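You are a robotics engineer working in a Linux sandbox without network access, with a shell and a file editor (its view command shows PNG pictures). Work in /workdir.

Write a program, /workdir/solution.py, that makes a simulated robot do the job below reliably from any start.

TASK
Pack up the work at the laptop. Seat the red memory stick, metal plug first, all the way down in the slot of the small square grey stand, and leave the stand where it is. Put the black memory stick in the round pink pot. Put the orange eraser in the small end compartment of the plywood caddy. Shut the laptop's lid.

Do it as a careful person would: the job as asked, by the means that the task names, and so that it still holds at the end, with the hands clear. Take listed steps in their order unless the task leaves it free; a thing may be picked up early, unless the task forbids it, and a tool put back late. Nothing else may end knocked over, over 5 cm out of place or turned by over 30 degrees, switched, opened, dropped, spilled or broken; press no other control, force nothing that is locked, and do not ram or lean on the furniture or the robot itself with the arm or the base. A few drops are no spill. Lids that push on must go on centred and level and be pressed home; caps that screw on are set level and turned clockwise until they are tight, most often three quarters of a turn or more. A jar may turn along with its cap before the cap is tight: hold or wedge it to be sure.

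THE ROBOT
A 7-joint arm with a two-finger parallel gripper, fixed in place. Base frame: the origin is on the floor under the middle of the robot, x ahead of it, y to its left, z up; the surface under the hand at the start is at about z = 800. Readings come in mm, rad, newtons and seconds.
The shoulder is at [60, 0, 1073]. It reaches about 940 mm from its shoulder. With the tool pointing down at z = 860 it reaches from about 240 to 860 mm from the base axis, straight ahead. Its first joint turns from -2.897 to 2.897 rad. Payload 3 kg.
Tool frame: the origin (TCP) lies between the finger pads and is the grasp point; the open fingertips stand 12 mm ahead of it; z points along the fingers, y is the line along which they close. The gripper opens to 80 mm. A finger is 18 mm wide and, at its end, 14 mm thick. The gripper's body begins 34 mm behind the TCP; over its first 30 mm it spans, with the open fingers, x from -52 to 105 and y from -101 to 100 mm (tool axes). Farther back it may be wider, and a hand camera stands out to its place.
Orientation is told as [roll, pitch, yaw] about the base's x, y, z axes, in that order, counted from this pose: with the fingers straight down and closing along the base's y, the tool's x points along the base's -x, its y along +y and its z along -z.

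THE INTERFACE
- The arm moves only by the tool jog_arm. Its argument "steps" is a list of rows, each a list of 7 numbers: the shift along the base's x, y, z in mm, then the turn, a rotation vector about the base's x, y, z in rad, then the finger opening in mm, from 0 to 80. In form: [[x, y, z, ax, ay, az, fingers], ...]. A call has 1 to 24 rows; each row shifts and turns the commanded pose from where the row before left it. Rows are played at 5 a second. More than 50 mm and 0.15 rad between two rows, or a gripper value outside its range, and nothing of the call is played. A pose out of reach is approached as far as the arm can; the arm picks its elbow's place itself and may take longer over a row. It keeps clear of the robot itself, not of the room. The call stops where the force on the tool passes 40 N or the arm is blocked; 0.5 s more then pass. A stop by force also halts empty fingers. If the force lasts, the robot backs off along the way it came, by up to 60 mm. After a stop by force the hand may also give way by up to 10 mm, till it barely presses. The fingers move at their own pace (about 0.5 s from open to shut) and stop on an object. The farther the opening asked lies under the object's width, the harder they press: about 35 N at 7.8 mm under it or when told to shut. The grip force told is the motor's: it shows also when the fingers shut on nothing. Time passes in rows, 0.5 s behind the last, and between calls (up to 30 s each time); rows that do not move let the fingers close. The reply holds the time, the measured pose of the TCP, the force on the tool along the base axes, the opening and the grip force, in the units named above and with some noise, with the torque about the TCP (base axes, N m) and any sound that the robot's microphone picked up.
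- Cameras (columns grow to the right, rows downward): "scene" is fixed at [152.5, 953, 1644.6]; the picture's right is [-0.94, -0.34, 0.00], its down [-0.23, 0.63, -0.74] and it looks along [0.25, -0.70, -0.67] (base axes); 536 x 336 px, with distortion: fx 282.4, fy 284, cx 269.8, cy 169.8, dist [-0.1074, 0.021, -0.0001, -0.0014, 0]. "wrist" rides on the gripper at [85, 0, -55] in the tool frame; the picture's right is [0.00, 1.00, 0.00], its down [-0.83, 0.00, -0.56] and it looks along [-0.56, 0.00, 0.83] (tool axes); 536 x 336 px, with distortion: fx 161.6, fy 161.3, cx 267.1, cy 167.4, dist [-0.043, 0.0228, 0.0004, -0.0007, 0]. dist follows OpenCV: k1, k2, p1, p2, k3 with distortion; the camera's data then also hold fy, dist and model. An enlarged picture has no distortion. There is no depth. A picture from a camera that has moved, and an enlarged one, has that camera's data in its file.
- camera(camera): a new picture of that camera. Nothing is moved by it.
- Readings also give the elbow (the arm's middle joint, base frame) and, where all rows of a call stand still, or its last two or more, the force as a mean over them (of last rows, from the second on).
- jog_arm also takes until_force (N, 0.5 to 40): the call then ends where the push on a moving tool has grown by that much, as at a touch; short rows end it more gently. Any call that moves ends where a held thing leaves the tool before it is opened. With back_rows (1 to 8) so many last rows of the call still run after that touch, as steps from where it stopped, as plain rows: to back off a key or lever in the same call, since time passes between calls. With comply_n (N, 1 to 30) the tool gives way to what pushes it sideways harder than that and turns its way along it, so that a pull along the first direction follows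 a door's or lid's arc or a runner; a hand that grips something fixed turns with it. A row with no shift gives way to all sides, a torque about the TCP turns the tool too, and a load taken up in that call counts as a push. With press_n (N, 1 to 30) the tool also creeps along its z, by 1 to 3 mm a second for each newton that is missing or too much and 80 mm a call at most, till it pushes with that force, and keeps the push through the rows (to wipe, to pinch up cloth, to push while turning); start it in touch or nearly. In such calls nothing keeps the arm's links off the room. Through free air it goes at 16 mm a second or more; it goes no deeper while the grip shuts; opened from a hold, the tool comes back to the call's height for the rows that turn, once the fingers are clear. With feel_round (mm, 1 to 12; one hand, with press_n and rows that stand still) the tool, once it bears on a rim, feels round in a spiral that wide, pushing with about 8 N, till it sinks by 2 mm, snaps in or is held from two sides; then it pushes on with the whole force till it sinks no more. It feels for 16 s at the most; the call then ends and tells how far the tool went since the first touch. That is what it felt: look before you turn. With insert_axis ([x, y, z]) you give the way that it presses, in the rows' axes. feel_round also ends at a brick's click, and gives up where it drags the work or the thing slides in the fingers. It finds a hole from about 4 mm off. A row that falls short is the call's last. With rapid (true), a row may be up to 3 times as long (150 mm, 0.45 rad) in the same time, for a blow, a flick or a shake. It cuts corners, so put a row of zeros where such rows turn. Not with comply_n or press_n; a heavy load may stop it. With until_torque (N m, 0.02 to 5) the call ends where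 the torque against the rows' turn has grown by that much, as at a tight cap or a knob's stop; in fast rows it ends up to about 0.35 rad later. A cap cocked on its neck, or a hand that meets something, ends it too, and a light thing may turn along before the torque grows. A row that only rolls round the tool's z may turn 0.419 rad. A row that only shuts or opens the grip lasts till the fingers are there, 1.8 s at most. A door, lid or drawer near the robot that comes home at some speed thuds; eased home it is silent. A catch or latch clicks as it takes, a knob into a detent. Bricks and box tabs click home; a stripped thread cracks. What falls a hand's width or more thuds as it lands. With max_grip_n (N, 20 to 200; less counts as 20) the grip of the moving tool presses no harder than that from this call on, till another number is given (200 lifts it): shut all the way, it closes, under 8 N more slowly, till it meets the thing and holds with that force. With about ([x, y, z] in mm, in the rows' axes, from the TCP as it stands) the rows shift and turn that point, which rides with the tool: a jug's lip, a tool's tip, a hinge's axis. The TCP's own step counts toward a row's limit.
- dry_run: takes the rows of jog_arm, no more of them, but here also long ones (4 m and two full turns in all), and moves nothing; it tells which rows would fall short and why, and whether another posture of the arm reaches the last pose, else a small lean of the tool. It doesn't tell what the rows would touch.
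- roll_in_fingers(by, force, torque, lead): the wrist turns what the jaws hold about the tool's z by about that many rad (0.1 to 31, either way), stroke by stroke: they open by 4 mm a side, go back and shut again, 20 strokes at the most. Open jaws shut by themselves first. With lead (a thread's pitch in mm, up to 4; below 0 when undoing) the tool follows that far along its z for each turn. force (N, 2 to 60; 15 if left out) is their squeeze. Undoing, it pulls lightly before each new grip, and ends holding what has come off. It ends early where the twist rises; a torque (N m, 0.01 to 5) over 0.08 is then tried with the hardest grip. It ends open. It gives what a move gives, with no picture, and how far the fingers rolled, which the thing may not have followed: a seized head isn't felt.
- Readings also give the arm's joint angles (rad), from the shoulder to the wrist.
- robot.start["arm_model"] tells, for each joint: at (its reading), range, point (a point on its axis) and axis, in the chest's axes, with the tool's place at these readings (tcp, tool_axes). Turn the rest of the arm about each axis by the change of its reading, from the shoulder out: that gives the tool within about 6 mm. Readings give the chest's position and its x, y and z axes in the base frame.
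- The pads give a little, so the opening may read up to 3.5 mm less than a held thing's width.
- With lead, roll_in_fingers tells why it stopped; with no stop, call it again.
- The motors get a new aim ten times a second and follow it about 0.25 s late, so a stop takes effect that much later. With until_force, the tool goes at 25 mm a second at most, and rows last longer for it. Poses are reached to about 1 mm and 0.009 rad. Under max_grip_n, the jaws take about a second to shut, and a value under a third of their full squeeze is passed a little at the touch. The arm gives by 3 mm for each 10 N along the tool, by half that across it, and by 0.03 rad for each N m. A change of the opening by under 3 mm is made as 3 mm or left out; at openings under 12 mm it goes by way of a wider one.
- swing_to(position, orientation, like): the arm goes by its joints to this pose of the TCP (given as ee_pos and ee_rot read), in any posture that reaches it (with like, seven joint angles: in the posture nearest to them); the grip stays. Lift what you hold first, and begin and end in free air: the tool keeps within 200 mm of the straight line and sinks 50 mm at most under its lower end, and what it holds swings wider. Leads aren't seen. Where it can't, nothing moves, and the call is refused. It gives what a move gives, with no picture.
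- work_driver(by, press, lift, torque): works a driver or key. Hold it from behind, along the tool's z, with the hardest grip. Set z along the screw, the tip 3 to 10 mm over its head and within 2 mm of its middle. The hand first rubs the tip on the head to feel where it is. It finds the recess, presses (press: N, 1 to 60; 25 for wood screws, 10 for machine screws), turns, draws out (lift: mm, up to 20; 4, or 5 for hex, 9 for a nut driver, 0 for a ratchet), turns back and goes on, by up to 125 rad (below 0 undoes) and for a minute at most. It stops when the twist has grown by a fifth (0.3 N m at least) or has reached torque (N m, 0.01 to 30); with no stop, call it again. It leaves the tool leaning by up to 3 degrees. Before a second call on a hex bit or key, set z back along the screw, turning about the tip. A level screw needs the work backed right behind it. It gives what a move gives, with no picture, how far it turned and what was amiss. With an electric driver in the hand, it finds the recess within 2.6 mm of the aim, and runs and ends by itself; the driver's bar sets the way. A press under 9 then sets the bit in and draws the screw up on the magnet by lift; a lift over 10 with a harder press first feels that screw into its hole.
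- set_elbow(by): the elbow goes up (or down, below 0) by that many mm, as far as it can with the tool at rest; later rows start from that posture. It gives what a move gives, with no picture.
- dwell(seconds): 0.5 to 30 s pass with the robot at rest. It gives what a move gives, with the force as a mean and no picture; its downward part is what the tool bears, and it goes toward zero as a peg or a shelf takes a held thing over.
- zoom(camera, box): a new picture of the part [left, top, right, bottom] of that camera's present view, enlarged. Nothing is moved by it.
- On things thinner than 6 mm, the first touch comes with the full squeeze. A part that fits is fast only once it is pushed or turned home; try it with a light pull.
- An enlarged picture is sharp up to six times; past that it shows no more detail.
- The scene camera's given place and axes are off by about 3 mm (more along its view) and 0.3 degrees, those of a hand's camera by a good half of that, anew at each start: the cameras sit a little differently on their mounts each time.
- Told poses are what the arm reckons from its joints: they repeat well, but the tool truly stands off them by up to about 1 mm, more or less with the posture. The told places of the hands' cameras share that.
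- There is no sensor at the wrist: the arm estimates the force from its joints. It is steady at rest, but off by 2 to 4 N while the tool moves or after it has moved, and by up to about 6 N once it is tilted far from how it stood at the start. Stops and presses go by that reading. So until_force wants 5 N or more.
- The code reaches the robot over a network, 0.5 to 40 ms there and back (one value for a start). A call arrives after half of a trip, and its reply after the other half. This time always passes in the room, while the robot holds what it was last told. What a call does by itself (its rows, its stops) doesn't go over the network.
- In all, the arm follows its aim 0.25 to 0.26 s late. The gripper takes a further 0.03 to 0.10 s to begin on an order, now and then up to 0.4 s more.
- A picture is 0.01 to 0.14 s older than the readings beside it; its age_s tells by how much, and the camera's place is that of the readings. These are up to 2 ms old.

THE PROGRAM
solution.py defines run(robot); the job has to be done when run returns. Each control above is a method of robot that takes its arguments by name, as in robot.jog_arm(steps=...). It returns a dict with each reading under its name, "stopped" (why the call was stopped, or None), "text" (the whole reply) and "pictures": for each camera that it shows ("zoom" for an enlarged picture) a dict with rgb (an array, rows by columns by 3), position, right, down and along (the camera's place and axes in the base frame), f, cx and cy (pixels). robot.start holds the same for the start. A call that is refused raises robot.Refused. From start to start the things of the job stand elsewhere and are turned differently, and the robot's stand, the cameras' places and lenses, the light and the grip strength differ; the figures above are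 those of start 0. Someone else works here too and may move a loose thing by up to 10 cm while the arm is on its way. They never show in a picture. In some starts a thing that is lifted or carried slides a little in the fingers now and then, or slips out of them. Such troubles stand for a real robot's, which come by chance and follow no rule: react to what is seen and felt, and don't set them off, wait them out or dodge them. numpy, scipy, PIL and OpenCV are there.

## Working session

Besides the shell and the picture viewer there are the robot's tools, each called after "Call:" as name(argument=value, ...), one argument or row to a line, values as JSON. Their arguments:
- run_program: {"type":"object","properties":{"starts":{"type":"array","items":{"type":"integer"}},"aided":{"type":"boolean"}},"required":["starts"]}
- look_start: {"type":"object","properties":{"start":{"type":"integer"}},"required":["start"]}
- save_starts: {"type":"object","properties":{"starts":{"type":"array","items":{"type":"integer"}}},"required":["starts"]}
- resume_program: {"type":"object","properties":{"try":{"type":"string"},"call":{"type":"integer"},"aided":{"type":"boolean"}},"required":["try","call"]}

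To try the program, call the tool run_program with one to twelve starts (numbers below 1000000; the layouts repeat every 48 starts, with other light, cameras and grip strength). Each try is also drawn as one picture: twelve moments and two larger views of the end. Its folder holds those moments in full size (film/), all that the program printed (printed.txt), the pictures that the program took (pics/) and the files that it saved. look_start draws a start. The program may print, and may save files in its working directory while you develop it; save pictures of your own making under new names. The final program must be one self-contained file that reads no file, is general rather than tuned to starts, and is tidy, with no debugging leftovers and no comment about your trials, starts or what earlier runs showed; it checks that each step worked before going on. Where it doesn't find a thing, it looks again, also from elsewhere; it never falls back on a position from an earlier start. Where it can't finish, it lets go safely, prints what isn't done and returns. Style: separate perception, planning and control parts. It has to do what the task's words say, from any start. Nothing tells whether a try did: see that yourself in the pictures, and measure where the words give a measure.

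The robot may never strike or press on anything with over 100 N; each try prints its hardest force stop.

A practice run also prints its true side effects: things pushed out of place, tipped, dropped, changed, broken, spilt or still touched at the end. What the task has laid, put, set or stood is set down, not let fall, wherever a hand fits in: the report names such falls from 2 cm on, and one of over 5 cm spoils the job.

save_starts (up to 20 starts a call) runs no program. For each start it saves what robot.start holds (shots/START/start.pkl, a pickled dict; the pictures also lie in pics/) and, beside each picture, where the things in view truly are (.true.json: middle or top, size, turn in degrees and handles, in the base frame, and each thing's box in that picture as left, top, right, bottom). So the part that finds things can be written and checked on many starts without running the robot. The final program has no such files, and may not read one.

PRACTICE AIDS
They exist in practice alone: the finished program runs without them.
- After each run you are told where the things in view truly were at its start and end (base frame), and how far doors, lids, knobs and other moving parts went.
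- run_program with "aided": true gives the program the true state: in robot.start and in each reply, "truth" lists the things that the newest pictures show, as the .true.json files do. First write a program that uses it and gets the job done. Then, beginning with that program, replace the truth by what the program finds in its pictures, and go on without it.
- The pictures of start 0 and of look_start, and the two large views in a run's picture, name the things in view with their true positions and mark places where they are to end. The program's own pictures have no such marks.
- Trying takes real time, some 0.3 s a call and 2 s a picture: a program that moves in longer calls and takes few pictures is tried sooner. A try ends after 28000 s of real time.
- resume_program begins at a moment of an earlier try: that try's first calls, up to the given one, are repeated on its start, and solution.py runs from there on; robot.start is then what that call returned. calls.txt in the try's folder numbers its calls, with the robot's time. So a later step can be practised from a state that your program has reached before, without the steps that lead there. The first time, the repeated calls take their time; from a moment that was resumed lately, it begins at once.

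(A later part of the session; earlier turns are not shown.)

```bash
cd /workdir && wc -l src/*.py dev/*.py dev/a1/*.py && cat src/10_head.py src/20_robot.py
```

```text
   143 src/10_head.py
   126 src/20_robot.py
   138 src/30_things.py
   142 src/40_view.py
   151 src/41_fit.py
    45 src/42_room.py
   224 src/43_things.py
   595 src/50_plan.py
    94 src/60_arm.py
    46 dev/base.py
    28 dev/c1.py
    21 dev/ex1.py
    18 dev/ex2.py
    37 dev/ex3.py
    20 dev/ex4.py
    16 dev/ex5.py
    13 dev/exh.py
    18 dev/grid.py
    18 dev/kin.py
    25 dev/lib.py
     6 dev/m.py
     3 dev/mk.py
    18 dev/mont.py
    24 dev/ortho.py
     9 dev/p1.py
    10 dev/p2.py
    29 dev/p3.py
    13 dev/p4.py
    13 dev/p5.py
    10 dev/p6.py
    16 dev/p7.py
    17 dev/p8.py
     9 dev/pv.py
     6 dev/t1.py
    38 dev/t10.py
    44 dev/t11.py
     8 dev/t12.py
     7 dev/t13.py
    21 dev/t2.py
    29 dev/t3.py
    13 dev/t4.py
    16 dev/t5.py
    10 dev/t6.py
    22 dev/t7.py
    17 dev/t8.py
    10 dev/t9.py
    10 dev/tab.py
    15 dev/tab2.py
    23 dev/truth.py
    11 dev/w1.py
   167 dev/a1/job.py
    21 dev/a1/only_red.py
    18 dev/a1/probe.py
  2601 total
"""Pack up the work at the laptop.

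The red memory stick is seated in its stand, the black one goes into the pot, the eraser
into the end compartment of the caddy, and the laptop's lid is shut.

Parts: geometry, the robot's model, perception, planning, control, and the job itself.
Lengths are in mm and angles in rad, in the robot's base frame unless a name says otherwise.
"""
from dataclasses import dataclass, field, replace
from functools import cached_property

import cv2
import numpy as np
from scipy import ndimage
from scipy.optimize import least_squares
from scipy.sparse.csgraph import dijkstra
from scipy.spatial.transform import Rotation

# ======================================================================================
# Geometry
# ======================================================================================

TABLE = 800.0
UP = np.array([0.0, 0.0, 1.0])
TOOL_DOWN = np.diag([-1.0, 1.0, -1.0])
rad = np.radians


def dot(a, b):
    return (a * b).sum(-1)


def norm(v):
    return np.linalg.norm(v, axis=-1)


def unit(v):
    return v / norm(v)[..., None]


def wrap(angle, period=2 * np.pi):
    return (angle + period / 2) % period - period / 2


def turn(axis, angle):
    """Rotation matrix (or matrices) about an axis."""
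    return Rotation.from_rotvec(np.asarray(angle, float)[..., None] * np.asarray(axis, float)).as_matrix()


def turn_x(angle):
    return turn([1, 0, 0], angle)


def turn_y(angle):
    return turn([0, 1, 0], angle)


def turn_z(angle):
    return turn([0, 0, 1], angle)


def rotvec(matrix):
    return Rotation.from_matrix(matrix).as_rotvec()


def heading(v):
    return np.arctan2(v[..., 1], v[..., 0])


def level(angle):
    """The level unit vector with this heading."""
    return np.stack([np.cos(angle), np.sin(angle), np.zeros_like(angle)], -1)


def grid(*axes):
    """Every combination of the given values, one flat array for each axis."""
    return [g.ravel() for g in np.meshgrid(*axes, indexing="ij")]


@dataclass
class Pose:
    """A place and its axes (columns of R); both may carry leading batch dimensions."""
    p: np.ndarray
    R: np.ndarray

    @staticmethod
    def flat(x, y, z, yaw):
        return Pose(np.array([x, y, z], float), turn_z(yaw))

    @property
    def yaw(self):
        return heading(self.R[..., 0])

    def __matmul__(self, other):
        return Pose(self.p + (self.R @ other.p[..., None])[..., 0], self.R @ other.R)

    def __getitem__(self, index):
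        return Pose(self.p[index], self.R[index])

    def inverse(self):
        back = np.swapaxes(self.R, -1, -2)
        return Pose(-(back @ self.p[..., None])[..., 0], back)

    def place(self, points):
        """Points of this frame in the parent frame."""
        points = np.asarray(points, float)
        if self.p.ndim == 1:
            return points @ self.R.T + self.p
        return points @ np.swapaxes(self.R, -1, -2) + self.p[..., None, :]

    def local(self, points):
        return (np.asarray(points, float) - self.p) @ self.R

    def shifted(self, by):
        return Pose(self.p + by, self.R)

    def towards(self, other, shares):
        """Poses on the straight way to another."""
        shares = np.asarray(shares, float)
        turns = turn(rotvec(other.R @ self.R.T), shares)
        return Pose(self.p + shares[:, None] * (other.p - self.p), turns @ self.R)

    def gap(self, other):
        """Distance and angle to another pose."""
        return norm(other.p - self.p), norm(rotvec(other.R @ self.R.T))


@dataclass
class Box:
    pose: Pose
    half: np.ndarray

    @staticmethod
    def spanning(frame, low, high):
        low, high = np.array(low, float), np.array(high, float)
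        return Box(Pose(frame.place((low + high) / 2), frame.R), (high - low) / 2)

    def distance(self, points):
        excess = np.abs(self.pose.local(points)) - self.half
        return norm(np.maximum(excess, 0)) + np.minimum(excess.max(-1), 0)

    def corners(self):
        return self.pose.place(np.stack(grid(*[[-1, 1]] * 3), -1) * self.half)


# ======================================================================================
# Models: the robot's kinematics and outline
# ======================================================================================

SHOULDER = np.array([60.0, 0.0, 1073.0])
UPPER_ARM, FOREARM, ELBOW_KINK, WRIST_OFFSET, TOOL_LENGTH = 316.0, 384.0, 82.5, 88.0, 207.0
JOINT_LOW = np.array([-2.862, -1.728, -2.862, 0.105, -2.862, -0.576, -3.648])
JOINT_HIGH = np.array([2.862, 1.728, 2.862, 3.037, 2.862, 3.124, 2.077])
FINGER_TIP, FINGER_HALF_WIDTH, WIDE_OPEN = 12.0, 9.0, 80.0
PAD_CORNER = (9.3, 10.0)      # y, from the pad's face, and z of the pad's outer corner at the fingertip
CAMERA_IN_TOOL = Pose(np.array([85.0, 0.0, -55.0]),
                      np.array([[0.0, -0.827, -0.562], [1.0, 0.0, 0.0], [0.0, -0.562, 0.827]]))


def arm_frames(joints):
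    """The tool's pose and the arm's axes and joint centres, for joint angles (..., 7)."""
    joints = np.moveaxis(np.asarray(joints, float), -1, 0)[..., None]
    c, s = np.cos(joints), np.sin(joints)
    shoulder_axis = np.concatenate([-s[0], c[0], 0 * s[0]], -1)
    upper = np.concatenate([c[0] * s[1], s[0] * s[1], c[1]], -1)
    elbow_axis = c[2] * shoulder_axis + s[2] * np.cross(upper, shoulder_axis)
    kink = np.cross(elbow_axis, upper)
    fore = c[3] * upper + s[3] * kink
    elbow = SHOULDER + UPPER_ARM * upper + ELBOW_KINK * kink
    wrist = elbow + FOREARM * fore - ELBOW_KINK * np.cross(elbow_axis, fore)
    wrist_axis = c[4] * elbow_axis + s[4] * np.cross(fore, elbow_axis)
    z = c[5] * fore + s[5] * np.cross(wrist_axis, fore)
    offset = np.cross(z, wrist_axis)
    x = -c[6] * offset - s[6] * np.cross(z, offset)
    tool = Pose(wrist + WRIST_OFFSET * offset + TOOL_LENGTH * z, np.stack([x, np.cross(z, x), z], -1))
    return tool, dict(elbow=elbow, elbow_axis=elbow_axis, fore=fore, wrist=wrist,
                      wrist_axis=wrist_axis, offset=offset, z=z)


def postures(tool, last_joint):
    """Joint angles (N, M, 7) for N tool poses, four for each value of the last joint; NaN if none."""
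    def angle_about(axis, start, end):
        return np.arctan2(dot(np.cross(start, end), axis), dot(start, end))

    x, y, z = (tool.R[:, None, :, k] for k in range(3))
    q7 = np.broadcast_to(last_joint, (len(tool.p), np.shape(last_joint)[-1]))
    offset = -np.cos(q7)[..., None] * x + np.sin(q7)[..., None] * y
    span = tool.p[:, None] - TOOL_LENGTH * z - WRIST_OFFSET * offset - SHOULDER
    a = 2 * (UPPER_ARM * FOREARM - ELBOW_KINK ** 2)
    b = 2 * ELBOW_KINK * (UPPER_ARM + FOREARM)
    rest = dot(span, span) - UPPER_ARM ** 2 - FOREARM ** 2 - 2 * ELBOW_KINK ** 2
    found = []
    with np.errstate(invalid="ignore", divide="ignore"):
        q4 = np.arctan2(b, a) + np.arccos(rest / np.hypot(a, b))
        c4, s4 = np.cos(q4)[..., None], np.sin(q4)[..., None]
        along = UPPER_ARM * c4 + ELBOW_KINK * s4 + FOREARM
        across = -UPPER_ARM * s4 + ELBOW_KINK * (c4 - 1)
        spread = np.arccos(along[..., 0] / np.hypot(dot(offset, span), dot(z, span)))
        for side in (1, -1):
            q6 = wrap(np.arctan2(dot(offset, span), dot(z, span)) + side * spread - 1.3) + 1.3
            fore = np.cos(q6)[..., None] * z + np.sin(q6)[..., None] * offset
            normal = (span - along * fore) / across
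            elbow_axis = np.cross(fore, normal)
            upper = c4 * fore - s4 * normal
            q5 = angle_about(fore, elbow_axis, np.cross(offset, z))
            for lean in (1, -1):
                q1 = heading(lean * upper)
                q2 = lean * np.arccos(np.clip(upper[..., 2], -1, 1))
                q3 = angle_about(upper, level(q1 + np.pi / 2), elbow_axis)
                found.append(np.stack([q1, q2, q3, q4, q5, q6, q7], -1))
    found = np.concatenate(found, 1)
    found[~((found > JOINT_LOW) & (found < JOINT_HIGH)).all(-1)] = np.nan
    return found


# Upright capsules (place, bottom, top, radius): the column, the shoulder, the mast and its head.
OWN_POSTS = (((60, 0), 740, 1073, 75), ((60, 0), 1073, 1073, 105), ((-165, 158), 740, 1500, 66),
             ((-135, 155), 1500, 1600, 125))


def _row(start, end, count, radius):
    return np.c_[np.linspace(start, end, count), np.full(count, radius)]


PALM_EDGE = (9.0, -32.5)      # x and z of the point beyond which the gripper's body blocks the camera's view
HAND_SPHERES = np.vstack([
    _row((0, -82, -53), (0, 82, -53), 11, 20), _row((0, -75, -80), (0, 75, -80), 7, 27),
    _row((14, -94, -39), (14, 94, -39), 24, 5.5), _row((-14, -94, -39), (-14, 94, -39), 24, 5.5),
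    _row((0, 50, -112), (0, 92, -104), 3, 13),                                    # cable
    _row((0, 0, -122), (0, 0, -250), 5, 46), _row((-14, -66, -128), (14, -66, -128), 2, 25),
    _row((32, 0, -94), (78, 0, -76), 6, 7),                                       # camera's stalk
    _row((91, -5, -65), (91, 5, -65), 2, 17),                                     # camera
    _row((-46, -11, -51), (-46, 11, -51), 4, 8), _row((-41, -6, -66), (-41, 6, -66), 2, 16)])


def finger_spheres(opening):
    """Spheres (x, y, z, radius) along both fingers, in the tool's frame."""
    one = np.array([(x, opening / 2 + y, z, r) for x in (-4, 4) for y, z, r in
                    ((5, 7, 5), (9, 7, 5), (7, -2, 7), (14, -12, 6), (18, -25, 8))])
    return np.vstack([one, one * [1, -1, 1, 1]])


def arm_spheres(joints):
    """Centres (..., K, 3) and radii (K) that cover the arm from its elbow to its wrist."""
    _, f = arm_frames(joints)
    wrist, fore, side = f["wrist"], f["fore"], f["wrist_axis"]
    parts = [(wrist - 8 * side, 52), (wrist + 44 * f["offset"], 50), (wrist + 60 * side, 48),
             (wrist + 88 * f["offset"] - 38 * f["z"], 48),
             (wrist - 55 * fore + 80 * side, 40), (wrist - 105 * fore + 90 * side, 38),
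             (wrist - 155 * fore + 68 * side, 45), (wrist - 205 * fore + 20 * side, 58),
             (wrist - 260 * fore, 58), (wrist - 320 * fore, 60),
             (f["elbow"] + 50 * f["elbow_axis"], 62), (f["elbow"] - 50 * f["elbow_axis"], 62)]
    return np.stack([c for c, _ in parts], -2), np.array([r for _, r in parts], float)


def self_clearance(centres, radii):
    """Least distance of spheres from the robot's own column, shoulder and mast."""
    least = np.inf
    for (x, y), low, high, radius in OWN_POSTS:
        along = centres[..., 2] - np.clip(centres[..., 2], low, high)
        least = np.minimum(least, np.sqrt((centres[..., 0] - x) ** 2 + (centres[..., 1] - y) ** 2 + along ** 2) - radius)
    return (least - radii).min(-1)


def shoulder_clearance(joints, centres, radii):
    """Least distance of spheres from the shoulder's housing, which turns with the first joint."""
    axis, offset = level(joints[..., :1] + np.pi / 2), centres - SHOULDER
    along = np.clip(dot(offset, axis), -90, 90)
    return (norm(offset - along[..., None] * axis) - 64 - radii).min(-1)
```

```bash
cd /workdir && cat src/30_things.py src/40_view.py
```

```text
# ======================================================================================
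# Models: the things
# ======================================================================================

@dataclass(frozen=True)
class Shape:
    """A small thing to be carried. Its frame lies in the middle of its coloured part, x lengthwise."""
    name: str
    colour: str
    half: tuple          # half sizes of the coloured part
    rounding: float      # radius of that part's edges
    tip: tuple           # half width and half height of the end that sticks out of it
    ends: tuple          # x of the two ends of the whole thing
    holdable: tuple      # range of x over which the jaws may take it

    @property
    def middle(self):
        return np.array([sum(self.ends) / 2, 0.0, 0.0])

    def outline(self):
        """Points along the long edges, as spheres."""
        x, y, z = grid(np.linspace(*self.ends, 7), [-1, 1], [-1, 1])
        half = np.where((np.abs(x) > self.half[0] + 1)[:, None], self.tip, self.half[1:])
        return np.c_[x, y * half[:, 0], z * half[:, 1], np.zeros_like(x)]

    def box(self, pose):
        _, y, z = self.half
        return Box.spanning(pose, (self.ends[0], -y, -z), (self.ends[1], y, z))


# A stick's x points to its plug, the eraser's to its bare end.
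RED_STICK = Shape("red stick", "red", (15.5, 8.0, 4.0), 1.8, (6.0, 2.25), (-22.5, 27.5), (-15.5, 15.5))
BLACK_STICK = replace(RED_STICK, name="black stick", colour="black")
ERASER = Shape("eraser", "orange", (19.0, 11.0, 6.0), 0.5, (10.7, 5.7), (-20.5, 41.5), (-20.5, 41.5))
CARRIED = (RED_STICK, BLACK_STICK, ERASER)
PLUG_LENGTH, HOLE_FROM_TIP, HOLE_APART = 12.0, 5.0, 6.0

# The stand's frame lies in the mouth of its slot, x along the slot.
STAND_HALF, STAND_HEIGHT, SLOT_HALF = (25.0, 20.0), 16.0, (6.35, 2.55)
# The pot's and the caddy's frames lie on the table; the caddy's x points to its small end compartment.
POT_HEIGHT, POT_RADIUS, POT_MOUTH, POT_FLOOR = 45.0, 27.0, 20.0, 3.0
POT_PROFILE = ((20.0, 0.0), (26.0, 22.0), (23.0, 45.0))      # radius and height
CADDY_HALF, CADDY_HEIGHT, CADDY_WALL, CADDY_FLOOR = (150.0, 68.5), 66.0, 3.0, 4.0
CADDY_DIVIDERS = (6.0, 60.0, 81.0)
COMPARTMENT = ((82.5, -65.5), (147.0, 65.5))
# The laptop's frame lies in the middle of its hinge, x towards its back.
LAPTOP_HALF_WIDTH, LAPTOP_DEPTH, HINGE_HEIGHT, LID_BACK = 155.0, 218.0, 12.0, 4.0
# The bench's frame lies on its back edge, x into the wall.
# What hangs on the wall is given room by its height (from, to, depth): hooks, then brackets, then shelves.
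WALL_BANDS = ((100, 290, 32), (290, 345, 100), (345, 395, 180), (395, 900, 255))


def is_upright(pose):
    return abs(pose.R[2, 0]) > 0.9


def lid_frame(laptop, angle):
    """x runs from the hinge to the lid's free edge, z out of the screen."""
    return laptop @ Pose(np.zeros(np.shape(angle) + (3,)), turn_y(np.pi + angle))


def stand_box(stand):
    return Box.spanning(stand, (-STAND_HALF[0], -STAND_HALF[1], -STAND_HEIGHT), (*STAND_HALF, 0))


def laptop_base_box(laptop):
    return Box.spanning(laptop, (-LAPTOP_DEPTH, -LAPTOP_HALF_WIDTH, -HINGE_HEIGHT), (4, LAPTOP_HALF_WIDTH, -2))


def caddy_boxes(caddy):
    """The walls of the end compartment, the rest as a block, and the pliers and the coil that stand in it."""
    (x0, _), (x1, y1) = COMPARTMENT
    length, width = CADDY_HALF
    spans = [((-length, -width, 0), (x0, width, CADDY_HEIGHT)),
             ((x1, -width, 0), (length, width, CADDY_HEIGHT)),
             ((x0, y1, 0), (x1, width, CADDY_HEIGHT)), ((x0, -width, 0), (x1, -y1, CADDY_HEIGHT)),
             ((7, -width, 0), (61, -47, 120))]
    spans += [((60, -half, 0), (79, half, top)) for half, top in ((20, 128), (35, 124), (48, 116), (62, 104))]
    return [Box.spanning(caddy, *span) for span in spans]


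def pot_boxes(pot):
    """The pot's wall as eight staves."""
    return [Box.spanning(pot @ Pose.flat(0, 0, 0, a), (POT_MOUTH, -11, 0), (POT_RADIUS, 11, POT_HEIGHT))
            for a in np.arange(8) * np.pi / 4]


@dataclass
class FloorPlan:
    """Maps of the bench top that tell for each cell how far it lies from something."""
    origin: np.ndarray
    cell: float
    to_covered: np.ndarray      # from anything but bare wood
    layers: list                # (from clutter of a kind, the height of that kind's top), the lowest kind first

    def read(self, layer, points):
        index = np.rint((points[..., :2] - self.origin) / self.cell).astype(int)
        index = np.clip(index, 0, np.array(layer.shape) - 1)
        return layer[index[..., 0], index[..., 1]]


@dataclass
class Scene:
    """Where things are thought to be, by name; a thing in the hand or not yet found has no entry."""
    poses: dict = field(default_factory=dict)
    lid_angle: float = rad(100)
    plan: FloorPlan = None
    wall_fittings: list = field(default_factory=list)

    def obstacles(self, without=()):
        known = {name: pose for name, pose in self.poses.items() if name not in without}
        boxes = [shape.box(known[shape.name]) for shape in CARRIED if shape.name in known]
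        if "stand" in known:
            boxes.append(stand_box(known["stand"]))
        if "pot" in known:
            boxes += pot_boxes(known["pot"])
        if "caddy" in known:
            boxes += caddy_boxes(known["caddy"])
        if "laptop" in known:
            boxes.append(laptop_base_box(known["laptop"]))
            if "lid" not in without:
                boxes.append(Box.spanning(lid_frame(known["laptop"], self.lid_angle),
                                          (0, -LAPTOP_HALF_WIDTH, -LID_BACK), (LAPTOP_DEPTH, LAPTOP_HALF_WIDTH, 3)))
        if "bench" in known:
            boxes.append(Box.spanning(known["bench"], (0, -3000, -500), (500, 3000, 1500)))
        return boxes + self.wall_fittings

    def support_heights(self, point):
        """Heights of the surfaces on which a thing near this point may rest."""
        tops = [TABLE]
        for name, outline in (("stand", stand_box), ("laptop", laptop_base_box)):
            if name in self.poses:
                box = outline(self.poses[name])
                if box.distance(np.r_[point[:2], box.pose.p[2]]) < 8:
                    tops.append(box.pose.p[2] + box.half[2])
        return tops


# ======================================================================================
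# Perception: pictures
# ======================================================================================

def read_image(image, pixels):
    places = np.clip(pixels, -9, 9999).astype(np.float32).reshape(-1, pixels.shape[-2], 2)
    values = cv2.remap(np.asarray(image, np.float32), places, None, cv2.INTER_LINEAR)
    return values.reshape(pixels.shape[:-1] + image.shape[2:])


@dataclass
class Lens:
    focal: np.ndarray
    centre: np.ndarray
    distortion: tuple
    size: tuple

    @staticmethod
    def of(picture):
        rows, columns, _ = picture["rgb"].shape
        return Lens(np.array([picture["f"], picture.get("fy", picture["f"])], float),
                    np.array([picture["cx"], picture["cy"]], float),
                    tuple(picture.get("dist", (0, 0))[:2]), (columns, rows))

    def _stretch(self, slopes):
        k1, k2 = self.distortion
        r2 = np.minimum(dot(slopes, slopes), 6.0)[..., None]
        return 1 + k1 * r2 + k2 * r2 ** 2

    def pixels(self, points):
        """Where points of the camera's frame show; far outside the picture for those behind it."""
        slopes = points[..., :2] / np.maximum(points[..., 2:], 1e-3)
        return self.centre + self.focal * slopes * self._stretch(slopes)

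    def rays(self, pixels):
        slopes = seen = (np.asarray(pixels, float) - self.centre) / self.focal
        for _ in range(12 if any(self.distortion) else 0):
            slopes = seen / self._stretch(slopes)
        return np.concatenate([slopes, np.ones_like(slopes[..., :1])], -1)

    def shows(self, pixels, margin=0):
        return ((pixels >= margin) & (pixels <= np.array(self.size) - 1 - margin)).all(-1)

    def window(self, point, radius):
        """The part of the picture to enlarge so that it shows this much round a point of the camera's frame."""
        around = self.pixels(point + radius * np.vstack([np.eye(3), -np.eye(3)]))
        size = np.array(self.size, float)
        extent = size * np.clip((np.ptp(around, axis=0) / size).max(), 1 / 6, 1)
        corner = np.clip(around.mean(0) - extent / 2, 0, size - extent)
        return np.r_[corner, corner + extent]


class View:
    """One picture with its camera, and the tool's pose if the hand's camera took it."""

    def __init__(self, picture, tool=None, opening=WIDE_OPEN):
        self.rgb = picture["rgb"]
        self.lens = Lens.of(picture)
        axes = np.array([picture[k] for k in ("right", "down", "along")], float).T
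        self.camera = Pose(np.array(picture["position"], float), Rotation.from_matrix(axes).as_matrix())
        self.tool, self.opening = tool, opening

    def pixels(self, points):
        return self.lens.pixels(self.camera.local(points))

    def shows(self, points, margin=0):
        return self.lens.shows(self.pixels(points), margin)

    def on_level(self, pixels, height):
        """The points at this height that these pixels show."""
        rays = self.lens.rays(pixels) @ self.camera.R.T
        return self.camera.p + rays * ((height - self.camera.p[2]) / np.minimum(rays[..., 2], -0.02))[..., None]

    def scale(self, point):
        """Pixels for each mm at this point."""
        return self.lens.focal[0] / max(self.camera.local(point)[2], 1.0)

    def sample(self, image, points):
        """The values of an image of this view's size where these points show; 0 where they don't."""
        return read_image(image, self.pixels(points))

    def fill(self, *point_sets):
        """The pixels within the outline of each convex set of points."""
        mask = np.zeros(self.rgb.shape[:2], np.uint8)
        for points in point_sets:
            cv2.fillConvexPoly(mask, cv2.convexHull(np.clip(self.pixels(points), -3000, 3000).astype(np.int32)), 1)
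        return mask > 0

    @cached_property
    def unblocked(self):
        """The pixels that don't show the hand."""
        if self.tool is None:
            return np.ones(self.rgb.shape[:2], bool)
        parts = [((-10.5, 10.5), (-1.5, 16), (-9, 13)), ((-11.5, 11.5), (6, 24), (-22, -7)),
                 ((-12, 12), (9, 29), (-36, -18))]
        corners = [np.stack(grid(x, side * (self.opening / 2 + np.array(y)), z), -1) for x, y, z in parts for side in (1, -1)]
        fingers = self.fill(*map(self.tool.place, corners))
        columns, rows = self.lens.size
        rays = self.lens.rays(np.stack(np.meshgrid(np.arange(columns), np.arange(rows)), -1)) @ CAMERA_IN_TOOL.R.T
        palm = PALM_EDGE - CAMERA_IN_TOOL.p[::2]
        return ~fingers & (rays[..., 0] * palm[1] > rays[..., 2] * palm[0])

    @cached_property
    def tint(self):
        """For each pixel its redness, blueness and lightness, as logarithms, counted from the bench's wood."""
        red, green, blue = np.moveaxis(np.log(cv2.GaussianBlur(self.rgb.astype(np.float32), (0, 0), 0.6) + 6), -1, 0)
        tint = np.stack([red - green, blue - green, (red + green + blue) / 3], -1)
        lit, wood = tint[::2, ::2][tint[::2, ::2, 2] > 3.7], np.array(USUAL_WOOD)
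        for radius in (0.2, 0.16, 0.12, 0.1, 0.08, 0.08):
            alike = lit[norm(lit[:, :2] - wood[:2]) < radius]
            if len(alike) > 400:
                wood = np.median(alike, 0)
        return (tint - wood).astype(np.float32)

    def coloured(self, colour):
        return COLOURS[colour](*np.moveaxis(self.tint, -1, 0)) & self.unblocked

    @cached_property
    def bare_wood(self):
        """Wood, without the thin seams between other colours that only look like it."""
        return ndimage.binary_opening(self.coloured("wood"), np.ones((4, 4)))

    @cached_property
    def contrast(self):
        """How sharply the colour changes at each pixel, from 0 to 1."""
        slopes = np.array(np.gradient(self.tint * TINT_WEIGHTS, axis=(0, 1)))
        return np.minimum(np.sqrt((slopes ** 2).sum((0, 3))) / 0.12, 1) * self.unblocked


USUAL_WOOD, TINT_WEIGHTS = (0.16, -0.31, 4.9), np.array([2.0, 2.0, 1.0], np.float32)
COLOURS = {
    "wood": lambda red, blue, light: (np.abs(red) < 0.13) & (np.abs(blue) < 0.15) & (light > -0.9),
    "plywood": lambda red, blue, light: (np.abs(red - 0.05) < 0.17) & (blue < -0.22) & (light > -1.7),
    "grey": lambda red, blue, light: (np.abs(red + 0.2) < 0.15) & (np.abs(blue - 0.33) < 0.18) & (light > -0.75),
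    "dark": lambda red, blue, light: light < -0.85,
    "black": lambda red, blue, light: (light < -1.0) & (red < 0.1) & (blue > -0.05),
    "red": lambda red, blue, light: (red > 0.42) & (blue > -0.2) & (blue < 0.35 + 0.1 * red),
    "orange": lambda red, blue, light: (red > 0.22) & (blue < -0.15) & (light > -1.0),
    "pink": lambda red, blue, light: (red > 0.15) & (blue > 0.35),
}
```

```bash
cd /workdir && cat src/41_fit.py src/42_room.py
```

```text
# ======================================================================================
# Perception: fitting models to pictures
# ======================================================================================

DIRECTIONS = level(np.arange(36) * np.pi / 18)[:, :2]


@dataclass
class Silhouette:
    """A patch of one colour, told by how far it reaches in each direction of the picture."""
    view: View
    middle: np.ndarray
    reach: np.ndarray
    cut_off: np.ndarray     # the directions in which the hand or the picture's edge may hide its end

    def misfit(self, points, radius):
        """By how many mm the outline of spheres round these points passes the patch in each direction."""
        reach = (self.view.pixels(points) @ DIRECTIONS.T).max(0)
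        excess = (reach - self.reach) / self.view.scale(points.mean(0)) + radius
        return np.where(self.cut_off, np.minimum(excess, 0.1 * excess), excess)

    def fit(self, points, radius, attitude, height, yaws, tolerance):
        """The best place and yaw for a convex body in this attitude at this height, and its misfit in mm."""
        def pose(values):
            return Pose(np.r_[values[:2], height], turn_z(values[2]) @ attitude)

        def residuals(values):
            return np.r_[self.misfit(pose(values).place(points), radius + values[3]), values[3]]

        lift = attitude[2] @ points.mean(0)
        guesses = [np.r_[self.view.on_level(self.middle, height + lift)[:2], yaw, 0] for yaw in yaws]
        best = least_squares(residuals, min(guesses, key=lambda values: np.abs(residuals(values)).sum()),
                             loss="soft_l1", f_scale=tolerance / 2, x_scale=[1, 1, 0.05, 1], max_nfev=30)
        return pose(best.x), np.abs(best.fun).mean()


def disc(diameter):
    return cv2.getStructuringElement(cv2.MORPH_ELLIPSE, (2 * int(diameter / 2) + 1,) * 2)


def silhouettes(view, mask, point, within, grain, least_area, gap=1.0):
    """The patches of a mask near a point, the nearest first. Gaps are bridged and details finer than the grain
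    are dropped; all sizes are in mm."""
    scale = view.scale(point)
    bridged = ndimage.binary_fill_holes(cv2.morphologyEx(mask.astype(np.uint8), cv2.MORPH_CLOSE, disc(gap * scale)))
    solid = cv2.morphologyEx(bridged.astype(np.uint8), cv2.MORPH_OPEN, disc(grain * scale))
    _, labels, stats, middles = cv2.connectedComponentsWithStats(solid)
    away = norm(middles - view.pixels(point)) / scale
    open_view = ndimage.binary_erosion(view.unblocked, iterations=2 + int(grain * scale / 2))
    for k in np.argsort(away):
        if k > 0 and away[k] < within and stats[k, cv2.CC_STAT_AREA] > least_area * scale ** 2:
            pixels = np.argwhere(labels == k)[:, ::-1]
            reaches = pixels @ DIRECTIONS.T
            hidden = ~open_view[pixels[:, 1], pixels[:, 0]]
            cut_off = (reaches[hidden] > reaches.max(0) - scale * grain).any(0)
            yield Silhouette(view, middles[k], reaches.max(0) + 0.5, cut_off)


def fills(view, mask, outline, slack):
    """Whether a mask covers what shows of a convex body, and ends within so many mm of its outline."""
    inside = view.fill(outline)
    outside = ndimage.distance_transform_edt(~inside) / view.scale(outline.mean(0))
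    depth = ndimage.distance_transform_edt(inside) / view.scale(outline.mean(0))
    rim, beyond = ((band > slack) & (band < 3 * slack) & view.unblocked for band in (depth, outside))
    return mask[rim].sum() >= 0.55 * rim.sum() and mask[beyond].sum() <= 0.12 * beyond.sum()


def match_pattern(views, patches, middle, reach, yaws, cell):
    """The level pose near a point at which a pattern fits best, and its score. Each patch of the pattern is
    (name of a colour or "contrast", weight, (x from, x to), (y from, y to))."""
    images = {name: [view.contrast if name == "contrast" else view.coloured(name) for view in views]
              for name in {patch[0] for patch in patches}}
    steps, border = int(reach / cell), int(np.abs([patch[2:] for patch in patches]).max() / cell) + 2
    axis = cell * np.arange(-steps - border, steps + border + 1)
    local = np.stack(np.meshgrid(axis, axis, [0.0], indexing="ij"), -1)[:, :, 0]
    inner, best = np.arange(border, border + 2 * steps + 1), (None, -np.inf)
    for yaw in yaws:
        frame = Pose(middle, turn_z(yaw))
        pixels = [view.pixels(frame.place(local)) for view in views]
        seen = np.maximum(sum(read_image(view.unblocked, p) for view, p in zip(views, pixels)), 1)
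        sums = {name: cv2.integral(sum(map(read_image, layers, pixels)) / seen) for name, layers in images.items()}
        score = 0
        for name, weight, *spans in patches:
            (x0, x1), (y0, y1) = np.rint(np.array(spans) / cell).astype(int) + [0, 1]
            strips = sums[name][inner + x1] - sums[name][inner + x0]
            score = score + weight * (strips[:, inner + y1] - strips[:, inner + y0]) / ((x1 - x0) * (y1 - y0))
        if score.max() > best[1]:
            best = Pose(frame.place(local[border:-border, border:-border][score == score.max()][0]), frame.R), score.max()
    return best


def fit_edges(view, edges_of, values, slack, widths, usable):
    """Adjusts values so that the straight edges (N, 2, 3) that they give lie on edges of the picture, which are
    sought within each of the widths (pixels) in turn. Also tells the share of the edges' length that was found."""
    shares, start = np.linspace(0.12, 0.88, 12)[:, None, None], np.array(values, float)
    usable = ndimage.binary_erosion(usable, iterations=2)

    def along_edges(values, ahead=0.0):
        edges = edges_of(values)
        return view.pixels(edges[:, 0] + (shares + ahead) * (edges[:, 1] - edges[:, 0])).reshape(-1, 2)

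    for width in widths:
        pixels = along_edges(values)
        along = unit(along_edges(values, 0.01) - pixels)
        across, offsets = along[:, ::-1] * [1, -1], np.arange(-width - 1, width + 1.1, 0.5)
        probes = pixels[:, None] + offsets[:, None] * across[:, None]
        colours = sum(read_image(view.tint, probes + k * along[:, None]) for k in (-2, 0, 2)) / 3
        blend = np.exp(colours[..., 2:])
        blend = np.concatenate([colours[..., :2] * blend * 2, blend], -1) / blend.mean(1, keepdims=True)
        change = norm(blend[:, 2:] - blend[:, :-2]) * (read_image(usable, probes[:, 1:-1]) > 0.99)
        peak = (change * np.exp(-0.5 * (offsets[1:-1] / width) ** 2)).argmax(1)
        around = change * (np.abs(offsets[1:-1] - offsets[1:-1][peak, None]) <= 1.5)
        weights = np.maximum(around - 0.5 * around.max(1, keepdims=True), 0) + 1e-9
        targets = pixels + (weights @ offsets[1:-1] / weights.sum(1))[:, None] * across
        found = (around.max(1) > 0.04) & (read_image(usable, pixels[None])[0] > 0.99)

        def residuals(values):
            return np.r_[dot(along_edges(values) - targets, across)[found], (values - start) / slack]

        result = least_squares(residuals, values, loss="cauchy", f_scale=0.4 + width / 8, x_scale=slack, max_nfev=25)
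        values = result.x
    return values, (np.abs(result.fun[:found.sum()]) < 1.5).sum() / len(found)


def rectangle_edges(x_span, y_span, z):
    corners = np.array([(x_span[i], y_span[j], z) for i, j in ((0, 0), (1, 0), (1, 1), (0, 1))], float)
    return np.stack([corners, np.roll(corners, -1, 0)], 1)


def camera_offset(view):
    """How far the hand's camera sits from its stated place, in the tool's axes. It is told by the corner
    on each fingertip where the dark pad meets the white finger."""
    ys, zs = PAD_CORNER[0] + np.arange(-9, 9, 0.1), PAD_CORNER[1] + np.arange(-12, 9, 0.1)
    y, z = np.meshgrid(view.opening / 2 + ys, zs, indexing="ij")
    stated, seen = [], []
    for side in (1, -1):
        face = view.sample(view.rgb.mean(-1), view.tool.place(np.stack([0 * y + FINGER_HALF_WIDTH, side * y, z], -1)))
        step = ndimage.gaussian_filter(face, (8, 2), order=(1, 0))
        profile = step[:, 20:80].mean(1) / (60 + np.roll(face[:, 20:80].mean(1), 15))
        k = profile.argmax()
        k += step[max(k - 15, 0):k + 16, 20:80].mean(1).argmax() - min(k, 15)
        past_tip = np.flatnonzero(step[k, 50:] < 0.5 * np.median(step[k, 20:80]))
        if not len(past_tip):
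            return np.zeros(3)
        stated.append([FINGER_HALF_WIDTH, side * (view.opening / 2 + PAD_CORNER[0]), PAD_CORNER[1]])
        seen.append([FINGER_HALF_WIDTH, side * y[k, 0], zs[50 + past_tip[0]]])
    targets = view.pixels(view.tool.place(seen))
    offset = least_squares(lambda shift: (view.pixels(view.tool.place(stated - shift)) - targets).ravel(), np.zeros(3)).x
    return offset if norm(offset) < 7 else np.zeros(3)


# ======================================================================================
# Perception: the bench, its clutter and the wall
# ======================================================================================

MAP_CELL = 4.0
MAP_AXIS = np.arange(-1200, 1200, MAP_CELL)
MAP_POINTS = np.stack(np.meshgrid(MAP_AXIS, MAP_AXIS, [TABLE], indexing="ij"), -1)[:, :, 0]


def wood_borders(view):
    """Points where the bench's wood ends at something grey, and the heading from the wood to the grey."""
    wood, grey = (cv2.GaussianBlur(view.sample(mask, MAP_POINTS), (0, 0), 2.5)
                  for mask in (view.bare_wood, view.coloured("grey")))
    slope = np.stack(np.gradient(grey - wood), -1)
    border = (np.abs(grey - wood) < 0.3) & (grey + wood > 0.7) & (norm(slope) > 0.08)
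    outward = unit(slope[border])
    to_middle = -((grey - wood)[border] / norm(slope[border]))[:, None] * outward
    return MAP_POINTS[border][:, :2] + MAP_CELL * to_middle, heading(outward)


def border_lengths(points, headings, angle, offsets):
    """How much border faces this way at each of these distances from the base."""
    facing = np.abs(wrap(headings - angle)) < rad(14)
    counts, _ = np.histogram(points[facing] @ level(angle)[:2], len(offsets), (offsets[0], offsets[-1]))
    return ndimage.uniform_filter1d(counts.astype(float), 3)


def find_bench(views):
    """The bench's frame, from its front edge and from the farthest long border beyond it, which is the wall's."""
    points, headings = map(np.concatenate, zip(*map(wood_borders, views)))
    angles, near, far = rad(np.arange(0.0, 360.0)), np.arange(-480, -80, 5.0), np.arange(650, 1200, 5.0)
    front = np.array([border_lengths(points, headings, a + np.pi, near) for a in angles])
    k, j = np.unravel_index(front.argmax(), front.shape)
    back = np.max([border_lengths(points, headings, angles[k] + a, far) for a in rad([-1, 0, 1])], 0)
    if front.max() < 10 or back.max() < 5:
        return None
    lines = np.array([-near[j], far[np.flatnonzero(back > 0.5 * back.max())[-1]], angles[k]])
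    parallel = np.abs(wrap(headings - angles[k], np.pi)) < rad(14)
    points, side = points[parallel], (np.cos(headings - angles[k])[parallel] > 0).astype(int)
    for width in (12, 5):
        lines = least_squares(lambda v: points @ level(v[2])[:2] - v[side], lines, loss="arctan", f_scale=width,
                              x_scale=[1, 1, 0.002]).x
    return Pose(lines[1] * level(lines[2]) + TABLE * UP, turn_z(lines[2]))
```

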